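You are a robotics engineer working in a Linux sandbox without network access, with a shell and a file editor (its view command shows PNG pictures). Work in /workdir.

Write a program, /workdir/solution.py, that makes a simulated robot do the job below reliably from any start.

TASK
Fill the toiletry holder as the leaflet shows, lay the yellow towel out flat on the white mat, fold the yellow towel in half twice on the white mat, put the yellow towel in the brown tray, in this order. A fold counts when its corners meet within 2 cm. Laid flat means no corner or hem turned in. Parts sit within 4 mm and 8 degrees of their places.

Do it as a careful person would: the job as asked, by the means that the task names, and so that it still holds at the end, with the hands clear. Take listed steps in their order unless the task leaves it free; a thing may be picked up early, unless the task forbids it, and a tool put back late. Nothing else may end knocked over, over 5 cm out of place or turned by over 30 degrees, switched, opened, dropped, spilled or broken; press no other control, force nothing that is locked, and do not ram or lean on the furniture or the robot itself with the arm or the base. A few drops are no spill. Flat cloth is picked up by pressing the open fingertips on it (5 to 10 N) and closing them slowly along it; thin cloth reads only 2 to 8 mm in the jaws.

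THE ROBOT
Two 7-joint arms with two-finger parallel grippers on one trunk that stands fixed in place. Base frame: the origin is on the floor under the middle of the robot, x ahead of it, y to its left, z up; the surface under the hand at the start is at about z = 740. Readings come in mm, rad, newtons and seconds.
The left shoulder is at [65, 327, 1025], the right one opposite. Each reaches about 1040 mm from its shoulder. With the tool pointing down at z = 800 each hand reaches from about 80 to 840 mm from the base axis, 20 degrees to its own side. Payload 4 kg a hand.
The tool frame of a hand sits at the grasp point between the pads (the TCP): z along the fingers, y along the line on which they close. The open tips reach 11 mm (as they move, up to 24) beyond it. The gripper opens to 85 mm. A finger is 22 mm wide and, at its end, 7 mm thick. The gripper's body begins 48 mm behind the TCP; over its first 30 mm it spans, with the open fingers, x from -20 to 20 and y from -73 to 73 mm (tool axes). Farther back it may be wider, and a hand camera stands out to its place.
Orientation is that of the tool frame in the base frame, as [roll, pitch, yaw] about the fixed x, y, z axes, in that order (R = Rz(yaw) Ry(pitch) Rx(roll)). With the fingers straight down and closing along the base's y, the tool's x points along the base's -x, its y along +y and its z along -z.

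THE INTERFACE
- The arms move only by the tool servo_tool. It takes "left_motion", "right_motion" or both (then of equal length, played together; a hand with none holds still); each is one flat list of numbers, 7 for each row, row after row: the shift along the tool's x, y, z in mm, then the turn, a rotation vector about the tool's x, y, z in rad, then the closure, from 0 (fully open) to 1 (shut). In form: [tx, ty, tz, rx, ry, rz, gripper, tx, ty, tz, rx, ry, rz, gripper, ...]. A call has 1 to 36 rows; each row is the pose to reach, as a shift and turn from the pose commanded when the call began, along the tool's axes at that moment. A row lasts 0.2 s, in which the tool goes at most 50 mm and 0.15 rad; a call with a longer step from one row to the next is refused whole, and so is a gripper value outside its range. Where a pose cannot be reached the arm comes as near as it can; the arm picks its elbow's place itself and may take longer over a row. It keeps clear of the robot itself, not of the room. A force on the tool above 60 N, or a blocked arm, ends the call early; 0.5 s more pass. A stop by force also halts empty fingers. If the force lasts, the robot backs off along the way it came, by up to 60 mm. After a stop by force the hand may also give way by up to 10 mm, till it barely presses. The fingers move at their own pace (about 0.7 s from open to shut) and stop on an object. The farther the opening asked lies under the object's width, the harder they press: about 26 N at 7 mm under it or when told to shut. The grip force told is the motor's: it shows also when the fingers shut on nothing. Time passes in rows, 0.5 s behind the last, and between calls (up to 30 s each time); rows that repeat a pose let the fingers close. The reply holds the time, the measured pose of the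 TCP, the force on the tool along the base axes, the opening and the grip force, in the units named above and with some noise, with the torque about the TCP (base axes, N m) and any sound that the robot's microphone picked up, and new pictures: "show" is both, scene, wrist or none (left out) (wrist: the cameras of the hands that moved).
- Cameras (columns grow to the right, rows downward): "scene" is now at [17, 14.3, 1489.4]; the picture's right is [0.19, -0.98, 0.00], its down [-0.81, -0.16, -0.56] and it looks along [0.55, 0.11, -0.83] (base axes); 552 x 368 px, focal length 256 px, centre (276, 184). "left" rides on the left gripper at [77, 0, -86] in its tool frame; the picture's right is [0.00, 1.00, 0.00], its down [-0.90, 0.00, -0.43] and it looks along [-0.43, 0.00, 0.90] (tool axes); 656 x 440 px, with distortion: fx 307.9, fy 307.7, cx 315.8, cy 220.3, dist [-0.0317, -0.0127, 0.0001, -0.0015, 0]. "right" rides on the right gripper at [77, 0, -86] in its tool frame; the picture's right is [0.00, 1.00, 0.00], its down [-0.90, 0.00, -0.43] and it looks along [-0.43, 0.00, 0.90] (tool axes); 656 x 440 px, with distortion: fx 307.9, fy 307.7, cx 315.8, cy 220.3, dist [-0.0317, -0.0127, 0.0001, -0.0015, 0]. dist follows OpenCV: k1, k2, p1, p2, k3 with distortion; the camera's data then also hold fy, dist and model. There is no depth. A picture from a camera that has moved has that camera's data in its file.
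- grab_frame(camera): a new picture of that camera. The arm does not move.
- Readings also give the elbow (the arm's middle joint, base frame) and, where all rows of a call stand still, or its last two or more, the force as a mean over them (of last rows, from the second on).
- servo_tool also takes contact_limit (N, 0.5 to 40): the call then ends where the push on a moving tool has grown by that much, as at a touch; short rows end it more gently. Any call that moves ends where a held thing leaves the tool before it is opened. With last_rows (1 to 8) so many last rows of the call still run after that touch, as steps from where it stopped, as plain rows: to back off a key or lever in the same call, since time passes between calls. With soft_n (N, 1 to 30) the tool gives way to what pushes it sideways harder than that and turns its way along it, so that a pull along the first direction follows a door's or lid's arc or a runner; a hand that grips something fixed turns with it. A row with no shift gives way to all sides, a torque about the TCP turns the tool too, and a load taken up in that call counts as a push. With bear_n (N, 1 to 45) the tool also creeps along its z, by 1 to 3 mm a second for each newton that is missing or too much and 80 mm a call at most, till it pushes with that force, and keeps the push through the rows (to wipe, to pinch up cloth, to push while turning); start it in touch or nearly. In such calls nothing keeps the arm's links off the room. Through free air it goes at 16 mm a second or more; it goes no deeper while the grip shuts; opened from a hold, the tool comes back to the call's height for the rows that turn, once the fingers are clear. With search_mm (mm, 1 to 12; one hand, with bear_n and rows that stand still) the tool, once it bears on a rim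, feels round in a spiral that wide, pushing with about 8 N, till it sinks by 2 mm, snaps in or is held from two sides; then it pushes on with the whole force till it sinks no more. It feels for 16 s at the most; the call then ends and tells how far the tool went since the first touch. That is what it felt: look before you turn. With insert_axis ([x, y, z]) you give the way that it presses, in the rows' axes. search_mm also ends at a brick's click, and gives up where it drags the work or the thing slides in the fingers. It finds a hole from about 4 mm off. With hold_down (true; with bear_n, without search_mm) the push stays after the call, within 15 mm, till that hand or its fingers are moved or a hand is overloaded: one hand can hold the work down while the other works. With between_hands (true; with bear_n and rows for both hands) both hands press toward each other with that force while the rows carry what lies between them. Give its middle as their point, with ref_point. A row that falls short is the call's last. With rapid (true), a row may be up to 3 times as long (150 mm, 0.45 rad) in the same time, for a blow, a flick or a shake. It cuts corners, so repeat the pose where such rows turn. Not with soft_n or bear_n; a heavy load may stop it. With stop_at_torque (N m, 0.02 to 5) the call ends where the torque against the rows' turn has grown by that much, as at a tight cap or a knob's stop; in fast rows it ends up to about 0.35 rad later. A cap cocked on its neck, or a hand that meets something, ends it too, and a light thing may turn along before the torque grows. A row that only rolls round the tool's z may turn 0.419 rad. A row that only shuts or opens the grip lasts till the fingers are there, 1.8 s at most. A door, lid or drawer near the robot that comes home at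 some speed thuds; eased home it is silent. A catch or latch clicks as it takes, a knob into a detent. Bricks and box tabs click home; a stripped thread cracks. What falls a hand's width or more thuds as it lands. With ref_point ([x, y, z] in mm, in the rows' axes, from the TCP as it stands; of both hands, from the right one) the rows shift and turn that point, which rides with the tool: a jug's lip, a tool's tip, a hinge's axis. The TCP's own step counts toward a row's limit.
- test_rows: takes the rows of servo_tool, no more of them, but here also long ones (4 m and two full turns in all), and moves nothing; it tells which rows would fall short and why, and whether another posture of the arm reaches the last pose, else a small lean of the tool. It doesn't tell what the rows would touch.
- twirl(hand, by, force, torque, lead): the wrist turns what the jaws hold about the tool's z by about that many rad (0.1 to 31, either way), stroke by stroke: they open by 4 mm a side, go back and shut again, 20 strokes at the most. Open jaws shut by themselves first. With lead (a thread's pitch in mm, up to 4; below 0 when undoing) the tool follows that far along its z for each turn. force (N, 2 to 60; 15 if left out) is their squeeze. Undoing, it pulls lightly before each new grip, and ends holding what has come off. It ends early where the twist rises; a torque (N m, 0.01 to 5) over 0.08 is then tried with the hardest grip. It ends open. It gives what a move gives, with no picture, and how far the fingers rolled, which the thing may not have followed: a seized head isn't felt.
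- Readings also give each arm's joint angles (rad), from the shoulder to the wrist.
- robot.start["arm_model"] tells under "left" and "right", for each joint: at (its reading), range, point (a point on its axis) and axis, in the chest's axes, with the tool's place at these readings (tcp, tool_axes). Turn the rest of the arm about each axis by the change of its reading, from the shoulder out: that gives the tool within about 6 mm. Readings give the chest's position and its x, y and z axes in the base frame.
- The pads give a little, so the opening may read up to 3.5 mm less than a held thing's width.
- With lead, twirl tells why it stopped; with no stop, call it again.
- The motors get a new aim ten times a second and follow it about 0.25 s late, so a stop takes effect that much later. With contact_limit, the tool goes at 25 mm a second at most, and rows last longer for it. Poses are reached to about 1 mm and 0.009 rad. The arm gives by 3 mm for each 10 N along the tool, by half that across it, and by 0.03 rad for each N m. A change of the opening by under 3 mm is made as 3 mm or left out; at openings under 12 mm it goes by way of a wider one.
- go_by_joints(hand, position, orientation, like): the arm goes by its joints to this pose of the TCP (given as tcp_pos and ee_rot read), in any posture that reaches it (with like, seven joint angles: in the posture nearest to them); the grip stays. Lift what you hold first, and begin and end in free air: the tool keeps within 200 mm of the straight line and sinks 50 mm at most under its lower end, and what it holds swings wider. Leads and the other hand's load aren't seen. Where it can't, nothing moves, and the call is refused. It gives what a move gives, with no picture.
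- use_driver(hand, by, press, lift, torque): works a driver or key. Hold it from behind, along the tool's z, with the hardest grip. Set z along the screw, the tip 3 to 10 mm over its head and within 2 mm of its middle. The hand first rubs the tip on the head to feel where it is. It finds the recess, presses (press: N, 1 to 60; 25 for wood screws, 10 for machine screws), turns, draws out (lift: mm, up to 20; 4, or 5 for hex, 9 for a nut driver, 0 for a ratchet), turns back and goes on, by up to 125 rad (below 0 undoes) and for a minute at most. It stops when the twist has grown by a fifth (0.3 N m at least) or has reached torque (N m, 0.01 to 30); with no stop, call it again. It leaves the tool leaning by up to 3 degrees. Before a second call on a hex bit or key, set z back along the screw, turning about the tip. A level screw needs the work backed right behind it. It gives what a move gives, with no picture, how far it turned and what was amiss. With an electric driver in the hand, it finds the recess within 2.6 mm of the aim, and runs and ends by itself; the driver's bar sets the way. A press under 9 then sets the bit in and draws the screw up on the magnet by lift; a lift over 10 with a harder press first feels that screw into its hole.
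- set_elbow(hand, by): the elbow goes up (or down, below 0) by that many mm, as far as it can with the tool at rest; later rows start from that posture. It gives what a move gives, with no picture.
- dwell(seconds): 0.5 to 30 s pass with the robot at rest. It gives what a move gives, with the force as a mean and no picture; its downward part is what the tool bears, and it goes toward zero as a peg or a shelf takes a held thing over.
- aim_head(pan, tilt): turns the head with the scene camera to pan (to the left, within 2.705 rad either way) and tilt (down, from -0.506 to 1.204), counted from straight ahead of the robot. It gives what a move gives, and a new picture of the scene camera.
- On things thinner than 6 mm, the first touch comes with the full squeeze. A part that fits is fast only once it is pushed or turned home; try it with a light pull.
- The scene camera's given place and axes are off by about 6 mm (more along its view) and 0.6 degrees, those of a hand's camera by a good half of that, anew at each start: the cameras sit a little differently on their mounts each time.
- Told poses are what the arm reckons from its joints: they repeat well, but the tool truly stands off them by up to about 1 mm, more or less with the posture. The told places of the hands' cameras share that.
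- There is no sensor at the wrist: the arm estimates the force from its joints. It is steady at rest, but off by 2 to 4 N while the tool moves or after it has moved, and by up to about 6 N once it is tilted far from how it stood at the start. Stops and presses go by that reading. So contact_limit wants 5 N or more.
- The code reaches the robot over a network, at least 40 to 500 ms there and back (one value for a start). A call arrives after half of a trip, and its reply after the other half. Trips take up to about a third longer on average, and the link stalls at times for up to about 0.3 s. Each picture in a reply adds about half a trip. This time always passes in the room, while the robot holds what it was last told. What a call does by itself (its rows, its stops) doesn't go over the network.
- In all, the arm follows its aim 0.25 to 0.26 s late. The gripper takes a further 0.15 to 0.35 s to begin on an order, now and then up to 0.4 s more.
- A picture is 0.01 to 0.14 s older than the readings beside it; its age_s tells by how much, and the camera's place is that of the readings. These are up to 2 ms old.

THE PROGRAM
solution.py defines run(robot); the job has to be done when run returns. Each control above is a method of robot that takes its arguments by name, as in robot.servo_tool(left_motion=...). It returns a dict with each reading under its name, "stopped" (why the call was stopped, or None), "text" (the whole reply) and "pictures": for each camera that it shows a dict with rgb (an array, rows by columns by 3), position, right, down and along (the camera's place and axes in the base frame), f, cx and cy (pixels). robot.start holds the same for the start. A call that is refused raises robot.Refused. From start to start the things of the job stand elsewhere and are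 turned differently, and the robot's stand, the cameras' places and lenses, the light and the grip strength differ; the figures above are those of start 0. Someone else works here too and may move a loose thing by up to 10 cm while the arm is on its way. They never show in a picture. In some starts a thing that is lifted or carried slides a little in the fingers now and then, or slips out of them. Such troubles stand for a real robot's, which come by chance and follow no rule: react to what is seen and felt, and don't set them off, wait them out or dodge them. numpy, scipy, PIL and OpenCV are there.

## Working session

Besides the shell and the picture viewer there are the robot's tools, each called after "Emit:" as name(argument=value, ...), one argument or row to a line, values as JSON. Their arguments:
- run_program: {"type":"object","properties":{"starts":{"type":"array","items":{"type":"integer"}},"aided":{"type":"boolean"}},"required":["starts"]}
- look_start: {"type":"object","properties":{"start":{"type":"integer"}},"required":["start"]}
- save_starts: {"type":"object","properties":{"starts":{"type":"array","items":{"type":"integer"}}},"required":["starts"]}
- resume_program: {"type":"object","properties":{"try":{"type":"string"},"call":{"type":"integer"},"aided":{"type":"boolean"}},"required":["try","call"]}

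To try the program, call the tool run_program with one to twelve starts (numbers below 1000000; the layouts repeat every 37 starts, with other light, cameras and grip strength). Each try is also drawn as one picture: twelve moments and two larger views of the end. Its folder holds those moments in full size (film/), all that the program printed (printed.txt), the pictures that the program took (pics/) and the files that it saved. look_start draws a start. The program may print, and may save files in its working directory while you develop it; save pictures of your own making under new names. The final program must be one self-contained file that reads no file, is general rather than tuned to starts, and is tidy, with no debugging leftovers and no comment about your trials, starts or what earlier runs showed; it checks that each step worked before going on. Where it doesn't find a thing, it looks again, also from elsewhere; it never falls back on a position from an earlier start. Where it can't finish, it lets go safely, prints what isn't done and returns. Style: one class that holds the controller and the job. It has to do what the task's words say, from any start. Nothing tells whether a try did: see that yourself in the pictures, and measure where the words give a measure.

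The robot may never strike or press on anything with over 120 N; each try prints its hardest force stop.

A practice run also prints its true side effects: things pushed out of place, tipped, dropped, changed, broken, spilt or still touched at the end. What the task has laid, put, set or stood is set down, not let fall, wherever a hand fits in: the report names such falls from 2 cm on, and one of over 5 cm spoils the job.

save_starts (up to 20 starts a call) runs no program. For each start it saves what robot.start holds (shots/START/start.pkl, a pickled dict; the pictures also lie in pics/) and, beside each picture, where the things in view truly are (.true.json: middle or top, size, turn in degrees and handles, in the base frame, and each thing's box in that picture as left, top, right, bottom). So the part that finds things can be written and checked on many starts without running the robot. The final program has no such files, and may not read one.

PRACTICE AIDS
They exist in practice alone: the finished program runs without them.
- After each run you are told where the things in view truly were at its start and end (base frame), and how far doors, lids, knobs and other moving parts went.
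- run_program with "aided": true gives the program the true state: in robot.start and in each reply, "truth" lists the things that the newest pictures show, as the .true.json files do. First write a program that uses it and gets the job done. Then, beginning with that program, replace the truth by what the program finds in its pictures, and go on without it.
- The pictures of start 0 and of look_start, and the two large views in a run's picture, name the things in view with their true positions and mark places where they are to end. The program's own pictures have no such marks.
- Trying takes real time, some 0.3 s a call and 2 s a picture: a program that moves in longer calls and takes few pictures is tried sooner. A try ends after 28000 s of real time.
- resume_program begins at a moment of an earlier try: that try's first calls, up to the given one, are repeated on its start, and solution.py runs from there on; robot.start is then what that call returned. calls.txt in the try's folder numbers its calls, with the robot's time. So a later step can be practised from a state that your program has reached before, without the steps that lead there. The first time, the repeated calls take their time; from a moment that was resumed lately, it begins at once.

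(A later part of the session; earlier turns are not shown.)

```bash
cd /workdir && cat src/g_fold.py src/h_tray.py src/z_run.py
```

```text
    # ---------------------------------------------------------------- folding the towel

    def corner_near(self, view, expected, outward):
        """The towel's corner that points outward near where it is expected."""
        outline = self.silhouette(view, expected, 45)
        near = [] if outline is None else outline[np.linalg.norm(outline - expected, axis=1) < 40]
        if len(near) < 20:
            raise Setback("the towel has slid away")
        return near[(near @ outward).argmax()] + 1.5 * outward

    def fold(self, outline, layers):
        """Carry a hem over onto the opposite one: the left hem of the flat towel, the near end of the strip."""
        def stage(points, z, lean, opening=0.0):
            poses = {hand: np.array([*point, TABLE + z, bearing(way) + 90, *(lean * way), opening])
                     for hand, point in zip(HANDS, points)}
            if layers == 2:
                poses["left"][4:6] -= 12 * across(way)
                poses["right"][3:6] += [-180, *(12 * across(way))]
            return poses

        # The second fold pushes its inner layer out; the first one allows for half of that by a shear.
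        inset, shear, short, lean = {1: (12, 12, 32, 0), 2: (19, -1, 38, 8)}[layers]
        level = 2 + 10 * layers
        left, right, right_goal, left_goal = np.roll(self.corners(outline), -1 - layers, 0)
        way = unit(left_goal + right_goal - left - right) if layers == 1 else unit(left_goal - left)
        inward = np.array([[-1], [1]]) * across(way)
        if layers == 2:  # the open side of the strip has no single corner
            end = outline[(outline - left) @ inward[0] > 100]
            right = left + 146 * inward[0] + np.percentile((end - left) @ way, 3) * way
        starts = np.array([left, right]) + inset * inward
        goals = starts + (np.array([left_goal, right_goal]) - starts) @ way[:, None] * way
        self.pinch(stage(starts + 16 * way, 4 * layers, 4 + 2 * layers, 38), outline, way)
        self.haul([stage(starts + share * (goals - starts), z, tilt)
                   for share, z, tilt in ((0.12, 35, 6), (0.27, 80, 5), (0.51, 125, 0), (0.72, 85, 0))], step=20, rest=2)
        corners = np.array([self.corner_near(self.look(hand), goal, way - side)
                            for hand, goal, side in zip(HANDS, (left_goal, right_goal), inward)])
        aside = (corners - [left, right]).mean(0) if layers == 1 else corners[0] - left_goal
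        goals += ((corners - goals) @ way)[:, None] * way + (shear + aside @ across(way)) * across(way)
        points = goals - short * way
        self.haul([stage(points - 10 * way, level + 22, lean / 2), stage(points, level + 7, lean)], step=20)
        self.carry([stage(points, level, lean)], step=4)
        # The rear fingers pin the cloth down while the front ones open and smooth the hem forward.
        for openings in ((10, 20, 30), (40, 50, 60, 70, 80)):
            self.carry([stage(points + opening / 2 * way, level, lean, opening) for opening in openings], rest=2)
        self.carry([stage(points + 40 * way, level + 25, lean, 80)], step=5)
        self.carry([{hand: self.changed(self.pose(hand), z=900) for hand in HANDS}])
        self.towel = (3 * goals + starts).mean(0) / 4

    # ---------------------------------------------------------------- putting the towel away

    def view_tray(self):
        """Look at the tray from high above, following it if it has been moved."""
        mat = self.seen["mat"]["place"]
        elsewhere = [mat + offset for offset in ((150, -330, 0), (-50, -450, 0), (200, -600, 0), (200, -50, 0))]
        self.make_room("right")
        for _ in range(7):
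            if "tray" not in self.seen and not elsewhere:
                break
            near = self.seen.pop("tray")["place"] if "tray" in self.seen else elsewhere.pop(0)
            self.travel("right", self.vantage("right", near, 1200))
            tray = self.find(self.look("right"), "tray", near, 260)
            if tray:
                self.seen["tray"] = tray
                if np.linalg.norm(tray["place"][:2] - near[:2]) < 60:
                    return
        raise Setback("the tray is not to be seen")

    def put_in_tray(self, outline):
        """Pinch the folded towel up through all its layers near its open end, and lay it in the tray, crease first."""
        def stage(s, z, lean, opening=0.0):
            point = middle + s * way - 18 * across(way)
            return {"right": np.array([*point, TABLE + z, bearing(way) - 90, *(lean * way), opening])}

        middle, (way, _), (length, _) = self.box(outline)
        self.make_room("right")
        self.pinch(stage(length / 2 - 60, 14, 0, 68), outline, way, ridge=16)
        if self.width("right") < 12:
            raise Setback("not all layers of the towel are in the fingers")
        self.haul([stage(42, 125, 0)], step=20)
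        for _ in range(4):
            middle, way = self.seen["tray"]["place"][:2], heading(wrap(bearing(self.seen["tray"]["turn"][:, 0]), 90))
            self.haul([stage(0, 125, 15)], step=18)
            tray = self.fit([self.look("right")], "tray", self.seen["tray"], (4, 4, 0.1, 0.05, 0.05, 2))
            if tray["support"] > 0.4:
                break
            self.view_tray()
        # The lean keeps the loose hems off the floor while the crease end is drawn out.
        self.haul([stage(*place) for place in ((-48, 92, 42), (-46, 70, 42), (-6, 48, 42), (36, 45, 42), (28, 32, 25), (24, 19, 0))],
                  step=14)
        self.work_jaws({"right": [16, *np.linspace(16, 78, 13), 78, 78]}, 0.8 * way, sink=8)
        self.carry([{"right": self.changed(self.pose("right"), z=900)}], step=20)
        self.towel = middle

    def bring_to_mat(self, outline):
        """Pinch up an untidy towel in its middle and set it down on the mat."""
        def stage(point, z, opening=0.0):
            return {"right": np.array([*point, TABLE + z, -90, 0, 0, opening])}

        places = (outline[::20, None] + outline[::20]).reshape(-1, 2) / 2
        middle = max(places, key=lambda place: cv2.pointPolygonTest(outline.astype(np.float32), tuple(place), True))
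        goal = self.towel_place() + [0, -40]
        self.make_room("right")
        self.pinch(stage(middle, 8, 60), outline)
        self.haul([stage(middle, 270), stage(goal + [60, 0], 270), stage(goal, 60), stage(goal, 30)], step=25)
        self.carry([stage(goal, 30, 80)] * 3 + [stage(goal, 160, 80)])
        self.towel = goal

    # ---------------------------------------------------------------- the job

    def folds(self, outline):
        """How many neat folds an outline shows, or None if the towel lies untidily."""
        corners, (length, width) = self.corners(outline), self.box(outline)[2]
        hems = np.linalg.norm(corners - np.roll(corners, 1, 0), axis=1)
        if self.area(outline) > 0.92 * TOWEL ** 2 and hems.min() > TOWEL - 20:
            return 0 if (self.tips(outline)[1] < 14).sum() == 4 else None
        if self.area(outline) > 0.85 * length * width and hems.min() > TOWEL / 2 - 15 and width < TOWEL / 2 + 16:
            if abs(length - TOWEL - 5) < 18:
                return 1
            if abs(length - TOWEL / 2 - 5) < 15:
                return 2
        return None

    def lies_on(self, points, name, size):
        thing = self.seen[name]
        return (abs((points - thing["place"][:2]) @ thing["turn"][:2, :2]) < np.array(size[:2]) / 2).all()

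    def is_put_away(self, outline):
        """Whether the towel lies in the tray and is still folded."""
        sides = self.box(outline)[2]
        return (self.lies_on(outline, "tray", np.add(TRAY_SIZE, 6)) and sides.max() < TOWEL / 2 + 28
                and self.area(outline) > max(0.2 * TOWEL ** 2, 0.8 * sides.prod()))

    def tend_towel(self):
        """Spread, fold and put away the towel, judging after each step what it needs next."""
        self.view_tray()
        self.calibrate("right", "tray")
        reached, setbacks, laid_in_tray = None, 0, False
        for _ in range(30):
            try:
                outline = self.view_towel()
                if laid_in_tray and not self.is_put_away(outline):
                    self.view_tray()
                if laid_in_tray and self.is_put_away(outline):
                    return
                folds, laid_in_tray = self.folds(outline), False
                in_order = folds == 0 or (None not in (folds, reached) and folds <= reached + 1)
                in_place = folds == reached == 2 or self.lies_on(outline, "mat", np.add(MAT_SIZE, 30))
                reached = folds if in_order and in_place and setbacks < 3 else None
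                if reached == 2:
                    self.put_in_tray(outline)
                    laid_in_tray = True
                elif reached is not None:
                    self.fold(outline, reached + 1)
                elif setbacks % 4 == 3 or self.lies_on(outline.mean(0), "tray", TRAY_SIZE):
                    self.bring_to_mat(outline)
                else:
                    self.spread(outline)
                setbacks = 0
            except Setback as setback:
                print(f"Trying again: {setback}.")
                setbacks += 1
                self.let_go()
        raise Setback("the towel does not come right")

    def withdraw(self):
        """Set down whatever the hands still hold, and park them."""
        for step in (self.free_left_hand if self.held else self.let_go,
                     lambda: self.make_room("left"), lambda: self.make_room("right")):
            try:
                step()
            except (Setback, self.robot.Refused) as trouble:
                print(f"The hands may not be clear: {trouble}.")

    def run(self):
        steps = [("finding the things", self.survey), ("filling the holder", self.fill_holder),
                 ("making room for the towel", self.clear_mat),
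                 ("spreading, folding and putting away the towel", self.tend_towel),
                 ("checking the holder once more", self.fill_holder)]
        try:
            while steps:
                steps[0][1]()
                steps.pop(0)
            print("Done.")
        except (Setback, self.robot.Refused) as trouble:
            print(f"Not done: {'; '.join(name for name, _ in steps)} ({trouble}).")
        finally:
            self.withdraw()


def run(robot):
    Job(robot).run()
```

```bash
cd /workdir && cat src/c_vision.py
```

```text
    # ---------------------------------------------------------------- cameras

    def look(self, camera):
        reply = self.robot.grab_frame(camera=camera)
        self.state.update(reply)
        return self.view_of(camera, reply["pictures"][camera])

    def view_of(self, camera, picture):
        """A picture in white light, with its camera's data."""
        dist = picture.get("dist")
        view = {"camera": camera, "origin": np.array(picture["position"], float),
                "axes": np.array([picture[k] for k in ("right", "down", "along")], float).T,
                "focal": np.array([picture["f"], picture.get("fy") or picture["f"]], float),
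                "centre": np.array([picture["cx"], picture["cy"]], float),
                "dist": np.zeros(5) if dist is None else np.array(dist, float)}
        rgb = cv2.GaussianBlur(np.asarray(picture["rgb"], np.float32) / 255, (0, 0), 0.6)
        if camera not in self.gain:
            table = self.from_above(view, rgb, (650, 50), 600, TABLE, 8).reshape(-1, 3)
            table = table[table[:, 1] > 0.24]
            redness = table[:, 0] / table[:, 1]
            self.gain[camera] = TABLE_RGB / np.median(table[redness < np.percentile(redness, 8) + 0.05], axis=0)
        view["rgb"] = (rgb * self.gain[camera]).astype(np.float32)
        view["hsv"] = cv2.cvtColor(view["rgb"], cv2.COLOR_RGB2HSV)
        view["glare"] = rgb[..., 0] > 0.96
        return view

    def lens(self, view, mount=None):
        """The camera's place and axes, corrected for how it sits on its mount."""
        mount = self.mount[view["camera"]] if mount is None else mount
        return view["origin"] + view["axes"] @ mount[:3], view["axes"] @ turn(mount[3:])

    def project(self, view, points, mount=None):
        origin, axes = self.lens(view, mount)
        local = (points - origin) @ axes
        x, y = np.moveaxis(local[..., :2] / np.maximum(local[..., 2:], 1e-3), -1, 0).clip(-1.6, 1.6)
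        k1, k2, p1, p2, k3 = view["dist"]
        r = np.minimum(x * x + y * y, 2.0)
        radial = 1 + r * (k1 + r * (k2 + r * k3))
        return view["centre"] + view["focal"] * np.stack(
            [x * radial + 2 * p1 * x * y + p2 * (r + 2 * x * x), y * radial + p1 * (r + 2 * y * y) + 2 * p2 * x * y], -1)

    def onto(self, view, pixel, z):
        """Where the ray through a pixel meets the level z."""
        origin, axes = self.lens(view)
        flat = ((np.asarray(pixel, float) - view["centre"]) / view["focal"]).reshape(1, 1, 2)
        ray = axes @ np.append(cv2.undistortPoints(flat, np.eye(3), view["dist"]), 1)
        return origin + ray * (z - origin[2]) / min(ray[2], -1e-3)

    @staticmethod
    def sample(image, pixels, outside=0.0):
        return cv2.remap(np.asarray(image, np.float32), pixels.astype(np.float32), None, cv2.INTER_LINEAR,
                         borderMode=cv2.BORDER_CONSTANT, borderValue=(outside,) * 3)

    def from_above(self, view, image, middle, half, z, scale, outside=0.0):
        """The image laid on the level z; columns run along x and rows along y."""
        steps = np.arange(-round(half / scale), round(half / scale) + 1) * scale
        x, y = np.meshgrid(middle[0] + steps, middle[1] + steps)
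        return self.sample(image, self.project(view, np.stack([x, y, np.full_like(x, z, float)], -1)), outside)

    @staticmethod
    def mask(view, name, strict=True):
        """Where a view shows the colour of the named thing."""
        hue, tolerance, pale, strong, dark = COLOURS[name]
        h, s, v = np.moveaxis(view["hsv"], -1, 0)
        if not strict:
            tolerance, pale, strong = 2 * tolerance, 0.7 * pale, 1.2 * strong
        mask = (abs(wrap(h - hue)) <= tolerance) & (s >= pale) & (s <= strong) & (v >= dark)
        if name == "orange":
            mask |= (abs(h - 29) <= 4) & (s > 0.5) & (v >= dark)  # yellower where the light falls on it
        if name in ("holder", "towel"):
            mask |= view["glare"] & (h > hue) & (h < 80) & (s > 0.6 * pale)  # greener where the red is overexposed
        if name == "holder" and strict and mask.any():
            mask &= v > 0.66 * np.percentile(v[mask], 80)  # its recesses are darker
        return mask

    @staticmethod
    def likeness(view, name):
        """An image that drops at the outline of the named thing."""
        rgb = view["rgb"]
        if name == "mat":
            return rgb[..., 0] / 2
        chroma = rgb.max(-1) - rgb.min(-1)
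        off = np.radians(abs(wrap(view["hsv"][..., 0] - COLOURS[name][0])))
        if name in ("holder", "towel", "tray"):
            return chroma * np.cos(off)
        return np.maximum(chroma * (np.cos(off) - 1.5 * np.sin(off)), -0.02)

    # ---------------------------------------------------------------- finding rigid things

    @staticmethod
    def rests(name):
        """For each side that a thing can lie on, the upright one first, the turns that it can have."""
        half, full = range(0, 180, 10), range(0, 360, 12)
        sides = {"soap": [((0, 0, 0), half), ((90, 0, 0), half), ((0, 90, 0), half)],
                 "holder": [((0, 0, 0), range(0, 360, 4))], "tray": [((0, 0, 0), range(-45, 45, 4))],
                 "mat": [((0, 0, 0), range(-12, 13, 3))]}.get(name, [((0, 0, 0), [0]), ((0, 90, 0), full)])
        return [[turn(yaw * UP) @ turn(side) for yaw in yaws] for side, yaws in sides]

    @staticmethod
    def recess(name):
        """The rim of a part's recess, in the holder's frame."""
        if name == "soap":
            rim = np.array([[26, 11, 0], [-26, 11, 0], [-26, -11, 0], [26, -11, 0]])
        else:
            rim = ring(17, 0)
        return rim + [*LEAFLET[name], HOLDER_SIZE[2] / 2]

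    def spot(self, view, name, rests, near, within):
        """The place and turn at which the thing's silhouette best covers its colour, or None."""
        mask = self.mask(view, name)
        blobs = cv2.morphologyEx(mask.astype(np.uint8), cv2.MORPH_CLOSE, np.ones((5, 5)))
        _, _, stats, middles = cv2.connectedComponentsWithStats(blobs)
        hidden = (view["hsv"][..., 2] < 0.22) & (view["hsv"][..., 1] < 0.25)
        for other in LEAFLET:
            hidden |= self.mask(view, other)
        evidence = np.where(hidden & ~mask, 0.3, mask)
        cloud = np.vstack(self.shapes[name])
        size = np.linalg.norm(cloud, axis=1).max()
        origin = self.lens(view)[0]
        best, tried = (0.3, None), 0
        for i in np.argsort(-stats[1:, cv2.CC_STAT_AREA])[:12] + 1:
            guess = self.onto(view, middles[i], TABLE + min(cloud[:, 2].max(), 40))
            area = stats[i, cv2.CC_STAT_AREA] * (np.linalg.norm(guess - origin) / view["focal"][0]) ** 2
            astray = near is not None and np.linalg.norm(guess[:2] - near[:2]) > within
            if astray or not (280 < guess[0] < 1050 and abs(guess[1]) < 850) or area < 0.08 * size ** 2:
                continue
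            scale = max(size / 45, 1.5)
            shown = self.from_above(view, evidence, guess, 3 * size, guess[2], scale, 0.3)
            for rest in rests:
                place = np.append(guess[:2], TABLE - (cloud @ rest.T)[:, 2].min())
                stencil = self.stencil(name, place, rest, origin, guess[2], scale, round(2 * size / scale))
                _, score, _, at = cv2.minMaxLoc(cv2.matchTemplate(shown, stencil, cv2.TM_CCORR))
                if score > best[0]:
                    shift = (np.array(at) - (len(shown) - len(stencil)) / 2) * scale
                    best = (score, {"place": place + [*shift, 0], "turn": rest, "score": score,
                                    "covered": score * np.sum(stencil > 0)})
            tried += 1
            if tried == 4:
                break
        return best[1]

    def stencil(self, name, place, rest, origin, z, scale, half):
        """Weights for a thing's shadow on the level z, cast from the camera: plus inside, minus around."""
        def fill(points, value):
            rays = place + points @ rest.T - origin
            shadow = (origin + rays * (z - origin[2]) / rays[:, 2:])[:, :2]
            corners = np.round(((shadow - place[:2]) / scale + half) * 8).astype(np.int32)
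            cv2.fillConvexPoly(inside, cv2.convexHull(corners), value, shift=3)

        inside = np.zeros((2 * half + 1, 2 * half + 1), np.uint8)
        for part in self.shapes[name]:
            fill(part[part[:, 2] > 0] if name == "holder" else part, 1)
        around = cv2.dilate(inside, np.ones((9, 9)))
        if name == "holder":
            for part in LEAFLET:
                fill(self.recess(part), 0)
        around -= inside
        if name in BOTTLES and rest[2, 2] < 0.7:
            fill(np.vstack([ring(16, -LABEL / 2), ring(16, LABEL / 2)]), 0)
        return (inside / max(inside.sum(), 1) - around / max(around.sum(), 1)).astype(np.float32)

    def outline(self, view, name, place, rest):
        """Points of the thing, in its own frame, that lie on its outline, with the outline's outward normals."""
        def trace(cloud, sign=1):
            pixels = self.project(view, place + cloud @ rest.T)
            hull = cv2.convexHull(pixels.astype(np.float32), returnPoints=False).ravel()
            for a, b in zip(hull, np.roll(hull, -1)):
                side = pixels[b] - pixels[a]
                count = int(min(np.linalg.norm(side), 600) / 3) + 1
                for t in (np.arange(count) + 0.5) / count:
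                    points.append(cloud[a] + t * (cloud[b] - cloud[a]))
                    normals.append(-sign * unit(across(side)))
            return pixels[hull].astype(np.float32)

        points, normals = [], []
        hulls = [trace(part) for part in self.shapes[name]]
        pixels = self.project(view, place + np.array(points) @ rest.T)
        keep = [all(cv2.pointPolygonTest(hull, tuple(p), True) < 0.5 for hull in hulls) for p in pixels]
        if name == "holder":
            for part in LEAFLET:
                if part not in self.filled:
                    trace(self.recess(part), -1)
        points, normals = np.array(points), np.array(normals)
        keep = np.append(keep, np.ones(len(points) - len(keep), bool))
        if name in BOTTLES:  # the glossy foot of a standing bottle mirrors the table
            keep &= points[:, 2] > -30 if rest[2, 2] > 0.7 else abs(points[:, 2]) > LABEL / 2
        keep &= ~self.hidden(view, name, place + points @ rest.T)
        return points[keep], normals[keep]

    def hidden(self, view, name, points):
        """Which points lie outside the picture, behind the fingers, or behind a part other than the named one."""
        pixels, origin = self.project(view, points), self.lens(view)[0]
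        _, saturation, value = self.sample(view["hsv"], pixels[None])[0].T
        hidden = (value < 0.2) | ((value < 0.34) & (saturation < 0.15))
        for other, part in self.seen.items():
            if other in LEAFLET and other != name:
                cloud = part["place"] + np.vstack(self.shapes[other]) @ part["turn"].T
                hull = cv2.convexHull(self.project(view, cloud).astype(np.float32))
                behind = np.linalg.norm(points - origin, axis=1) > np.linalg.norm(part["place"] - origin) - 15
                hidden[behind] |= np.array([cv2.pointPolygonTest(hull, tuple(p), True) > -2 for p in pixels[behind]], bool)
        return hidden

    def edges(self, view, name, pixels, normals, reach):
        """For each pixel: how far along its normal the thing's edge lies, and how clear it is (0 to 1)."""
        steps = np.arange(-reach - 1, reach + 1.1, 0.5)
        rays = pixels[:, None] + steps[:, None] * normals[:, None]
        profile = self.sample(self.likeness(view, name), rays, np.nan)
        drop = np.nan_to_num(profile[:, :-4] - profile[:, 4:])
        rows, k = np.arange(len(drop)), drop[:, 1:-1].argmax(1) + 1
        before, peak, after = drop[rows, k - 1], drop[rows, k], drop[rows, k + 1]
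        offset = steps[k + 2] + np.clip(0.25 * (after - before) / np.maximum(2 * peak - before - after, 1e-6), -0.5, 0.5)
        colour = self.mask(view, name, strict=name not in ("holder", "tray"))
        within = self.sample(colour, (pixels + (offset - 3)[:, None] * normals)[None])[0] > 0.5
        beyond = self.sample(view["hsv"], (pixels + (offset + 3)[:, None] * normals)[None])[0]
        finger = (beyond[:, 2] < 0.27) & (beyond[:, 1] < np.where(abs(beyond[:, 0] - 180) < 25, 0.1, 0.18))
        clear = within & ~finger & (peak >= np.maximum(before, after)) & (peak > 0.015)
        return offset, clear * np.minimum(peak / 0.06, 1)

    def fit(self, views, name, thing, loose=(20, 20, 0.3, 0.1, 0.1, 10), reaches=(7, 4, 2.5, 2.5), axes=np.eye(3),
            calibrate=False):
        """Lay the thing's outline on the edges in the views.

        loose tells how far it may shift along and turn about the axes. With calibrate, the camera's
        seat on its mount is fitted too.
        """
        camera = views[0]["camera"]
        spread = np.array([*loose, 0.5] + ([3, 3, 5, 0.4, 0.4, 0.4] if calibrate else []), float)

        def unpack(x):
            change = x * spread
            return (thing["place"] + axes @ change[:3], turn(axes @ change[3:6]) @ thing["turn"], change[6],
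                    change[7:] if calibrate else None)

        def gaps(x):
            place, rest, swell, mount = unpack(x)
            return np.concatenate([
                weight * (((self.project(view, place + points @ rest.T, mount) - goal) * normals).sum(1) + swell)
                for view, points, normals, goal, weight in marks])

        def misfit(x):
            gap = gaps(x)
            return np.append(2.5 * x, np.sign(gap) * tolerance * np.sqrt(np.log1p((gap / tolerance) ** 2)))

        x = np.zeros(len(spread))
        x[7:] = self.mount[camera][:len(x) - 7] / spread[7:]
        for reach in reaches:
            place, rest = unpack(x)[:2]
            marks, total, tolerance = [], 0, max(reach / 3, 0.8)
            for view in views:
                points, normals = self.outline(view, name, place, rest)
                if len(points):
                    pixels = self.project(view, place + points @ rest.T)
                    offset, weight = self.edges(view, name, pixels, normals, reach)
                    goal, good = pixels + offset[:, None] * normals, weight > 0
                    marks.append((view, points[good], normals[good], goal[good], weight[good]))
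                    total += len(points)
            if total < 8:
                return dict(thing, support=0)
            x = least_squares(misfit, x, max_nfev=15).x
            if calibrate:
                self.mount[camera] = unpack(x)[3]
        place, rest = unpack(x)[:2]
        return dict(thing, place=place, turn=rest, support=(abs(gaps(x)) < 1).sum() / total)

    def grounded(self, name, thing):
        """The thing with its lowest point on the table."""
        lowest = (np.vstack(self.shapes[name]) @ thing["turn"].T)[:, 2].min()
        return dict(thing, place=np.append(thing["place"][:2], TABLE - lowest))

    def find(self, view, name, near=None, within=170):
        """The thing's place and turn as one view shows them, or None."""
        options = []
        for side, rests in enumerate(self.rests(name)):
            guess = self.spot(view, name, rests, near, within)
            if guess is None:
                continue
            thing = self.fit([view], name, guess)
            if name in LEAFLET and near is not None and thing["support"] < 0.5 and guess["score"] > 0.55:
                propped = self.fit([view], name, guess, (20, 20, 20, 10, 10, 10), (12, 7, 4, 2.5))
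                if propped["support"] > thing["support"] + 0.25:
                    thing = propped
            options.append(dict(thing, merit=thing["score"] + thing["support"] - 0.2 * (side > 0)))
        return max((thing for thing in options if thing["merit"] > 0.75), default=None,
                   key=lambda thing: thing["merit"] + 0.5 * np.log(thing["covered"]))
```

```bash
cd /workdir && ls dev; cat dev/harness.py dev/x_all.py dev/x_c.py dev/x_tow.py dev/s2.sh dev/u.sh; cat dev/cl.py
```

```text
a.png
b.png
base.py
bg.py
cam.py
cl.py
col.py
col2.py
col3.py
crop.py
e1.py
e2.py
e3.py
e4.py
f1.py
fl.py
ftr.py
gaps.py
grips.py
harness.py
hc.py
hc2.py
hc3.py
hc4.py
hg.py
hv.py
hv2.py
hv3.py
hv4.py
last.sh
leaf.py
lg.sh
m0.png
m12.png
m24.png
m36.png
mk.sh
mont.py
off.py
ort.py
outs.py
p.sh
pic.py
res.py
s2.sh
slides.py
smoke.py
spr.py
st.py
sub.py
sum.sh
sv.py
t1.py
t2.py
t3.py
t4.py
t5.py
t6.py
t7.py
t8.py
t9.py
tt.py
ttr.py
tv.py
tv2.py
tv3.py
tv4.py
u.sh
v.py
x_all.py
x_c.py
x_f.py
x_g.py
x_n.py
x_p.py
x_r.py
x_t.py
x_top.py
x_tow.py
x_u.py


# ======== development harness
import pickle, time, functools, traceback, builtins
np.set_printoptions(precision=1, suppress=True, linewidth=250)
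_log = open('log.txt', 'w')
def log(*a):
    builtins.print(*a, file=_log, flush=True)
def _short(x):
    if isinstance(x, dict):
        if 'hsv' in x: return '<%s %s>' % (x['camera'], x.get('n'))
        if 'place' in x and 'turn' in x: return '{%s yaw %.1f tilt %.1f %s}' % (x['place'], bearing(x['turn'][:, 0]), np.degrees(np.arccos(min(1, x['turn'][2, 2]))), ' '.join('%s %.2f' % (k, x[k]) for k in ('score', 'support') if k in x))
        return '{' + ', '.join('%s: %s' % (k, _short(v)) for k, v in x.items()) + '}'
    if isinstance(x, (list, tuple)): return '[' + ', '.join(_short(v) for v in x[:8]) + ']'
    if isinstance(x, np.ndarray): return str(x).replace('\n', '') if x.size < 17 else '<arr>'
    if isinstance(x, float): return '%.2f' % x
    return '<fn>' if callable(x) else str(x)
class Proxy:
    def __init__(s, r): s.r = r; s.start = r.start; s.Refused = r.Refused; s.n = 0; s.tape = []; s.truth = {}; s.t0 = time.time(); s.see(r.start)
    def see(s, rep):
        T = rep.get('truth', []); T = T['things'] if isinstance(T, dict) else T
        for t in T:
            if t['name'] == 'yellow towel' and s.truth.get(t['name']) != t: log('      TOWEL', np.array(t['own_corners']).astype(int).tolist(), t['lies_open'], t['top_z'])
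            elif t['name'] in s.truth and 'foot_top_z' in t and 'foot_top_z' in s.truth[t['name']] and s.truth[t['name']]['centre'] != t['centre']: log('      TRUE', t['name'], t['centre'], t['yaw'], t['tilt'])
            if t['name'] not in s.truth or 'centre' in t or 'centre' not in s.truth[t['name']]: s.truth[t['name']] = t
    def __getattr__(s, name):
        def f(**kw):
            rep = getattr(s.r, name)(**kw); s.n += 1
            if name == 'test_rows': log(s.n, 'test', rep['text'][:400].replace('\n', ' / '), int(time.time() - s.t0)); return rep
            hs = [h for h in HANDS if h + '_motion' in kw or kw.get('hand') == h]
            log(s.n, name[:5], {k: v for k, v in kw.items() if 'motion' not in k and k not in ('like', 'orientation', 'position')} or '', ' | '.join('%s n%d p%s F%s w%s g%s' % (h[0], len(kw.get(h + '_motion', [])) // 7, rep[h + '_tcp_pos'], rep[h + '_ft_force'], rep[h + '_gripper_width'], rep[h + '_grip_force']) for h in hs), (rep.get('stopped') or '')[:70].replace('stopped in ','').replace('the force on the tool changed by as much','touch'), rep.get('clock'), int(time.time() - s.t0))
            for l in rep['text'].split('\n'):
                if not l.startswith(('clock', 'left_', 'right_', 'left joints', 'right joints', 'chest', 'head', 'truth')) and l.strip() and l!='taken' and l!=rep.get('stopped'): log('    >', l[:260])
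            s.see(rep)
            return rep
        return f
def _trace(name):
    f = getattr(Job, name)
    def g(self, *a, **k):
        try: r = f(self, *a, **k)
        except Setback as e:
            log('  !', name, _short(a), e); raise
        log('  .', name, _short(a), '->', _short(r)); return r
    setattr(Job, name, g)
for _n in TRACE: _trace(_n)
_look = Job.look
def _look2(self, c):
    v = _look(self, c); v['n'] = self.robot.n; return v
Job.look = _look2
KEEP=('opening','gain','mount','seen','filled','held','towel','pinched','tried')
def checkpoint(j): pickle.dump({k: getattr(j, k) for k in KEEP}, open('state_%d.pkl' % j.robot.n, 'wb'))
_vt = Job.view_towel
def _vt2(j):
    checkpoint(j); n0=j.robot.n; o = _vt(j); C=j.corners(o); T=np.array(j.robot.truth.get('yellow towel',{}).get('own_corners',np.zeros((4,3))))
    log('  OUT from %d area %.2f'%(n0,j.area(o)/290**2),'box',j.box(o)[2].round(),'fill %.2f'%(j.area(o)/j.box(o)[2].prod()),'rel',(j.box(o)[0]-j.seen['mat']['place'][:2]).round(),'hems',np.linalg.norm(C-np.roll(C,-1,0),axis=1).round(),'tips',j.tips(o)[1].round(),'folds',j.folds(o),
        'gaps',sorted(int(round(np.linalg.norm(T[i,:2]-T[k,:2]))) for i in range(4) for k in range(i)),'open',j.robot.truth.get('yellow towel',{}).get('lies_open'))
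    return o
Job.view_towel = _vt2
_cm = Job.clear_mat
def _cm2(j): checkpoint(j); log('  CLEAR from %d room %.0f'%(j.robot.n,j.room_on_mat())); _cm(j); log('  CLEARED room %.0f'%j.room_on_mat(),_short(j.seen['holder']))
Job.clear_mat = _cm2
def print(*a): log('  SAY',*a)
def run(robot):
    j = Job(Proxy(robot))
    if 'STATE' in globals():
        import base64; j.robot.n=STATE[0]; j.__dict__.update(pickle.loads(base64.b64decode(STATE[1])))
    try: main(j)
    except Exception: traceback.print_exc(file=_log); builtins.print(traceback.format_exc()[-120:])
    log('mount', {k: v.round(2).tolist() for k, v in j.mount.items()}); _log.flush()
TRACE=['find','fit','take','insert','best_grip','is_seated','track_holder','set_down','can_carry']
def main(j): j.run()
TRACE=['find','fit','take','insert','best_grip','is_seated','track_holder','set_down','can_carry']
def main(j):
    vt=Job.view_towel
    def vt2(j):
        o=vt(j)
        if j.area(o)<0.3*290**2 and j.area(o)>0.8*j.box(o)[2].prod():
            c=j.corners(o)[1]; j.make_room('right')
            for h in (930,):
                j.travel('right',j.vantage('right',c,h),830); j.look('right')
                log('  CLOSE',j.robot.n,c.round(1).tolist(),j.box(o)[1][0].round(3).tolist(),j.robot.truth.get('yellow towel',{}).get('own_corners'))
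        return o
    Job.view_towel=vt2
    cn=Job.corner_near
    def cn2(j,v,e,o):
        r=cn(j,v,e,o); log('  CORNER',v['camera'],r.round(1).tolist()); return r
    Job.corner_near=cn2
    j.survey(); j.fill_holder(); j.clear_mat(); j.tend_towel(); log('  SAY round 1 done'); j.tend_towel(); j.fill_holder(); log('  SAY Done'); j.withdraw()
TRACE=['can_carry']
def main(j):
    j.survey(); log('CLEARED',_short(j.seen['mat']))
    j.tend_towel(); j.withdraw()
#!/bin/bash
# s2.sh run : one line of steps per start, then the corner offsets
for f in /workdir/runs/$1*/log.txt; do echo -n "$(basename $(dirname $f)) $(grep -E '^[0-9]+ ' $f | tail -1 | awk '{print $1, $NF"s"}'): "; grep -E "OUT|SAY|Error|Refused" $f | grep -v "raise " | sed -E 's/.*OUT from ([0-9]+) area ([0-9.]+) box \[ *([0-9]+)\. +([0-9]+)\.\] fill ([0-9.]+).*folds ([A-Za-z0-9]+).*/\1:\2,\3x\4,\6/; s/None/-/; s/ *SAY (Trying again: )?/!/' | cut -c1-110 | tr '\n' ' '; echo; done; python3 /workdir/dev/gaps.py /workdir/runs/$1*/log.txt
#!/bin/bash
# u.sh run call name 'dict(...)'
cd /workdir; python3 dev/st.py $1 $2 > /tmp/st.py; echo "NAME='$3'; P=$4" > /tmp/m.py; dev/mk.sh "/tmp/st.py dev/x_u.py /tmp/m.py" > /dev/null
import sys; sys.path.insert(0,'/workdir/dev')
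from hv import *
def closes(runs):
    for f in sorted(sum([glob.glob(f'/workdir/runs/{r}*/log.txt') for r in runs],[])):
        run=f.split('/')[-2]; L=open(f).read().split('\n'); P=pics(run); j=Job(R()); j.mount={k:np.array(v) for k,v in eval([l for l in L if l.startswith('mount')][0][6:]).items()}
        rp=[n for n in sorted(P) if 'right' in P[n]]
        if not rp: continue
        j.view_of('right',load(P[rp[0]])); prev=None; stage=None
        for l in L:
            if 'OUT from' in l: prev,stage=stage,(l.split('folds')[1].split()[0] if 'area 0.2' not in l else 'q')
            if 'round 1 done' in l: stage='x'
            m=re.match(r'  CLOSE (\d+) (\[.*?\]) (\[.*?\]) (.*)',l)
            if m:
                kind='mat' if prev=='1' else 'tray' if prev=='q' and last=='mat' else 'other'; last=kind
                if kind!='other': yield dict(run=run,n=int(m[1]),kind=kind,c=np.array(eval(m[2])),way=np.array(eval(m[3])),T=np.array(eval(m[4])),f=P[int(m[1])],gain=j.gain['right'],mount=j.mount)
def view(o):
    j=Job(R()); j.gain['right']=o['gain']; j.mount=o['mount']; return j,j.view_of('right',load(o['f']))
def gap(T): return np.linalg.norm(T[:,None,:2]-T[:,:2],axis=2).max()
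def tile(o,S=2.0,H=60,extra=None):
    j,v=view(o); a=o['way']; b=across(a); st=np.arange(-H*S,H*S)/S; u,w=np.meshgrid(-st,-st); c=o['c']-20*a+20*b
    pts=np.dstack([c[0]+w*a[0]+u*b[0],c[1]+w*a[1]+u*b[1],np.full_like(u,760)]); im=(j.sample(v['rgb'],j.project(v,pts))*300).clip(0,255).astype(np.uint8)
    def px(p): q=j.onto(v,j.project(v,np.array(p,float)),760)[:2]-c; return (int(S*(H-q@b)),int(S*(H-q@a)))
    for p,col in zip(o['T'][np.argsort(o['T'][:,2])],[(0,0,255),(0,200,0),(255,0,255),(255,0,0)]): cv2.circle(im,px(p),2,col,-1)
    if extra: extra(im,px,j,v,o)
    cv2.putText(im,'%s:%d %s %.0f'%(o['run'][9:],o['n'],o['kind'],gap(o['T'])),(2,12),0,.42,(0,0,0),1); return im
def sheet(ims,cols=6):
    ims=ims+[ims[0]*0]*(-len(ims)%cols); Image.fromarray(np.vstack([np.hstack(ims[i:i+cols]) for i in range(0,len(ims),cols)])).save('/tmp/a.png')
if __name__=='__main__':
    O=list(closes(sys.argv[2:])); pickle.dump(O,open('/tmp/cl.pkl','wb')); print(len(O)); sheet([tile(o) for o in O if o['kind']==sys.argv[1]])
```

```bash
cd /workdir && for f in x_t x_u x_p; do echo "## $f"; cat dev/$f.py; done; ls runs | sed 's/_start/ /' | awk '{a[$1]=a[$1]" "$2} END{for(k in a) print k":"a[k]}' | sort | tail -32 | cut -c1-60; cat dev/st.py dev/tt.py dev/f1.py
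```

```text
## x_t
TRACE=[]
def rel(j,o,tag):
    T=np.array(j.robot.truth['yellow towel']['own_corners']); m,ax,sd=j.box(o); T=T[ORDER] if 'ORDER' in globals() else T
    log('  REL',tag,'box',sd.round(),'area %.3f'%(j.area(o)/290**2),((T[1:,:2]-T[0,:2])@ax.T).round().astype(int).tolist(),(T[:,2]-740).tolist())
def move(j,outline,variant):
    over,=variant
    def stage(s, z, lean, opening=0.0):
        point = middle + s * way - 10 * across(way)
        return {"right": np.array([*point, TABLE + z, bearing(way) - 90, *(lean * way), opening])}
    def now(tag): 
        j.look('right'); T=np.array(j.robot.truth['yellow towel']['own_corners'])[ORDER]; log('  REL   ',tag,(T[1:]-T[0]).astype(int).tolist())
    middle, (way, _), _ = j.box(outline)
    j.make_room("right")
    j.pinch(stage(-25, 14, 0, 76), outline); now('pinched')
    j.haul([stage(-25, 125, 0)], step=20); now('hang')
    middle=j.seen['mat']['place'][:2]+[30,-40]; way=heading(0)
    j.haul([stage(30, 125, 0)], step=18)
    j.haul([stage(30, 85, 0), stage(-15, 47, -over/2), stage(-35, 29, -over)], step=18); now('laid')
    j.haul([stage(-25, 18, 0)], step=18); now('down')
    j.carry([stage(-25, 18, 0, 80)] * 3, rest=0)
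    j.move({'right':[j.changed(j.pose('right'),z=900)]},step=20); j.towel=middle
def main(j):
    global ORDER
    log('CLEARED'); o=j.view_towel(); ORDER=np.argsort(np.array(j.robot.truth['yellow towel']['own_corners'])[:,2]); rel(j,o,'start')
    for v in ((30,),(30,),(0,)):
        move(j,o,v); o=j.view_towel(); rel(j,o,v)
## x_u
TRACE=[]
def TT(j): return np.array(j.robot.truth['yellow towel']['own_corners'])
def rel(j,o,tag):
    m,ax,sd=j.box(o); T=TT(j)[ORDER]; D=np.linalg.norm(T[:,None,:2]-T[:,:2],axis=2).max()
    log('  REL',tag,'box',sd.round(),'area %.3f'%(j.area(o)/290**2),((T[1:,:2]-T[0,:2])@ax.T).round().astype(int).tolist(),(T[:,2]-740).astype(int).tolist(),'max %.0f'%D,'mid',((m-j.seen['tray']['place'][:2])@ax.T).round())
def transfer(j,outline,s0=-25,aside=12,W=76,shift=-12,path=(),lift=125,press=None,k=1,sink=0):
    def stage(s, z, lean, opening=0.0):
        point = middle + s * way - aside * across(way)
        return {"right": np.array([*point, TABLE + z, bearing(way) - 90, *(lean * way), opening])}
    def say(tag):
        T=TT(j)[ORDER]; p=j.pose('right')
        log('  TRC',tag,'w%.0f z%.0f'%(j.width('right'),p[2]-740),p[4:6].round(),'F%.0f'%j.state['right_ft_force'][2],np.c_[(T[:,:2]-p[:2])@np.array([way,across(way)]).T,T[:,2]-740].round().astype(int).tolist())
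    middle, (way, _), _ = j.box(outline)
    j.make_room("right")
    j.pinch(stage(s0, 14, 0, W), outline, way, 16); s1=s0+(W-20)/2; say('pinch')
    j.haul([stage(s1, lift, 0)], step=20)
    middle, way = j.seen["tray"]["place"][:2], heading(wrap(bearing(j.seen["tray"]["turn"][:, 0]), 90))
    s1+=shift
    j.haul([stage(s1+path[0][0], lift, path[0][2])], step=18); say('hang')
    j.haul([stage(s1+s,z,l) for s,z,l in path], step=14); say('land')
    if press:
        for a,b in ((18,50),(50,84)): j.work_jaws({'right':[a,a,*np.linspace(a,b,8),b,b]},k*way,bear_n=press)
    else:
        p=j.pose('right'); os_=[16,*np.linspace(16,W+2,12),W+2,W+2]
        j.play({'right':[j.changed(p,[*(k*way*(16-o)/2),0.3*(i%2)-sink*(o/78)**2],opening=o) for i,o in enumerate(os_)]})
    say('open')
    j.carry([{'right':j.changed(j.pose('right'),z=900)}],step=20); j.towel=middle
def main(j):
    global ORDER
    o=j.view_towel(); ORDER=np.argsort(TT(j)[:,2]); rel(j,o,'before')
    transfer(j,o,**P); rel(j,j.view_towel(),'after '+NAME)
## x_p
TRACE=[]
def TT(j): return np.array(j.robot.truth['yellow towel']['own_corners'])
def main(j):
    log('CLEARED'); o=j.view_towel(); T=TT(j); od=np.argsort(T[:,0]); N=sorted(od[:2],key=lambda i:T[i,2]); F=sorted(od[2:],key=lambda i:T[i,2])
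    way=unit((T[F[0]]-T[N[0]])[:2]); j.make_room('right')
    def st(p,z,lean,op=0.): return {'right':np.array([*p,TABLE+z,bearing(way)-90,*(lean*way+12*across(way)),op])}
    def say(tag):
        T=TT(j); p=j.pose('right'); return ' %s z%.0f w%.0f '%(tag,p[2]-740,j.width('right'))+' '.join('%d,%d'%((T[i,:2]-p[:2])@way,T[i,2]-740) for i in N)+' len %.0f/%.0f'%tuple((T[f]-T[n])[:2]@way for f,n in zip(F,N))
    for lean,depth,W,bear in ((4,12,38,8),(0,12,38,8),(4,20,54,8),(6,12,38,14)):
        T=TT(j); p=T[N[0],:2]+depth*way+12*across(way)
        j.carry([st(p,60,lean,W),st(p,25,lean,W)]); j.follow({h:[g] for h,g in st(p,8,lean,W).items()},step=5,contact_limit=7); s=say('down')
        j.work_jaws({'right':[W]*3+[*np.linspace(W,13,int((W-13)/3.6)+1)]+[4]*3},way,bear_n=bear); s+=say('| shut')
        j.work_jaws({'right':[4,*np.linspace(4,W+10,8)]},way); j.carry([{'right':j.changed(j.pose('right'),z=790)}]); s+=say('| off')
        log('VAR',lean,depth,W,bear,s)
046: 1 2 33 8
047: 2
048: 2
049: 2
050: 2
051: 2
052: 2
053: 10 14 3 7
054: 2
055: 2
056: 2
057: 2
058: 2
059: 2
060: 2
061: 2
062: 2
063: 11 14 2 3 4 5 8 9
064: 2
065: 2
066: 2
067: 2
068: 2
069: 2
070: 2
071: 2
072: 2
073: 2
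074: 2
075: 1 12 13 15 16 17 19 6
076: 17 19 22 23 25 27 29 33 36 41 45 46
077: 2
# st.py run call : the job's knowledge at a checkpoint, for a resumed try
import sys,base64
print('STATE=(%s,%r)'%(sys.argv[2],base64.b64encode(open(f'/workdir/runs/{sys.argv[1]}/state_{sys.argv[2]}.pkl','rb').read())))
# tt.py runs : one line per transfer: corners relative to the fingertips in the towel's axes (way, across, z)
import re,sys,glob,numpy as np
for f in sorted(sum([glob.glob(f'/workdir/runs/{r}*/log.txt') for r in sys.argv[1:]],[])):
    L=open(f).read().split('\n'); T=None; prev=None; ev=[]; 
    for l in L:
        if 'TOWEL' in l:
            T=np.array(eval(l[l.index('['):l.rindex(']')+1]))
            if ev: ev[-1]['T']=T
        m=re.match(r'(\d+) servo(.*?) r n(\d+) p(\[.*?\]) F(\[.*?\]) w([\d.]+)',l)
        if m and ' l n' not in l: ev.append(dict(n=int(m[1]),p=np.array(eval(m[4])),F=eval(m[5]),w=float(m[6]),T=T,bear='bear' in l))
        m=re.match(r'  CLOSE (\d+) (\[.*?\]) (\[.*?\]) ',l)
        if m:
            way=np.array(eval(m[3])); ib=[i for i,e in enumerate(ev) if e['bear']]
            if prev and prev[1]=='1' and ib and len(ev)>ib[-1]+6:
                i=ib[-1]; o=np.argsort(ev[ib[0]-1]['T'][:,2])
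                def rel(e,a): return ' '.join('%d,%d,%d'%((q-e['p'])[:2]@a,(q-e['p'])[:2]@[-a[1],a[0]],q[2]-740) for q in e['T'][o[[0,3]]])
                print(f.split('/')[-2][9:],ev[i]['n'],'w%.0f'%ev[i+2]['w'],'| pre',rel(ev[ib[0]-1],prev[0]),'| shut',rel(ev[i+1],prev[0]),'| hang',rel(ev[i+3],way),'| land',rel(ev[i+4],way),'F%.0f'%ev[i+4]['F'][2],'| end %.0f'%np.linalg.norm(T[:,None,:2]-T[:,:2],axis=2).max(),box)
            prev=(way,st[-2]); ev=[]
        if 'OUT from' in l:
            st=globals().get('st',[None])+[l.split('folds')[1].split()[0]]; box=re.search(r'box \[(.*?)\]',l)[1]
# per fold: measured goal corners against the true ones, and the result
import re,sys,glob,numpy as np
for f in sorted(sum([glob.glob(f'/workdir/runs/{r}*/log.txt') for r in sys.argv[2:]],[])):
    T=None; C=[]; k=int(sys.argv[1]); prev=None
    for l in open(f):
        if 'TOWEL' in l: T=np.array(eval(l[l.index('['):l.rindex(']')+1]))
        if 'CORNER' in l: C.append((np.array(eval(l[l.index('['):])),T))
        if 'OUT from' in l:
            st=l.split('folds')[1].split()[0]
            if prev and prev[0]==str(k-1) and len(C)==2:
                T0=prev[1]; 
                if k==1:
                    o=np.argsort(T0[:,1]); top=sorted(o[2:],key=lambda i:-T0[i,0]); bot=sorted(o[:2],key=lambda i:-T0[i,0]); e=T0[bot[0],:2]-T0[bot[1],:2]; e=e/np.linalg.norm(e); A=np.array([e,[-e[1],e[0]]]).T
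                    r=lambda v:'%3d,%3d'%tuple((v[:2]@A).round())
                    print(f.split('/')[-2][9:],'rot %3d'%np.degrees(np.arctan2(e[1],e[0])),'order',[int(i) for i in top+bot],' '.join('| start %s seen %s slid %s => %s z%d'%(r(T0[t]-T0[b]),r(c-Tc[b,:2]),r(T[b]-Tc[b]),r(T[t]-T[b]),T[t,2]-T[b,2]) for t,b,(c,Tc) in zip(top,bot,C)))
                else:
                    o=np.argsort(T0[:,0]); top=sorted(o[:2],key=lambda i:T0[i,2]); bot=sorted(o[2:],key=lambda i:T0[i,2]); e=T0[bot[0],:2]-T0[top[0],:2]; e=e/np.linalg.norm(e); A=np.array([e,[-e[1],e[0]]]).T
                    r=lambda v:'%3d,%3d'%tuple((v[:2]@A).round()); c,Tc=C[1]; b=bot[0]
                    print(f.split('/')[-2][9:],'rot %3d'%np.degrees(np.arctan2(e[1],e[0])),'Nb=%d'%top[0],'near',r(T0[top[1]]-T0[top[0]]),'far',r(T0[bot[1]]-T0[b]),'seen',r(c-Tc[b,:2]),'seen-Ft',r(c-Tc[bot[1],:2]),'slid',r(T[b]-Tc[b]),'=> Ft',r(T[bot[1]]-T[b]),'Nt',r(T[top[1]]-T[b]),'Nb',r(T[top[0]]-T[b]),'z',T[top[0],2]-T[b,2])
            prev=(st,T); C=[]
```

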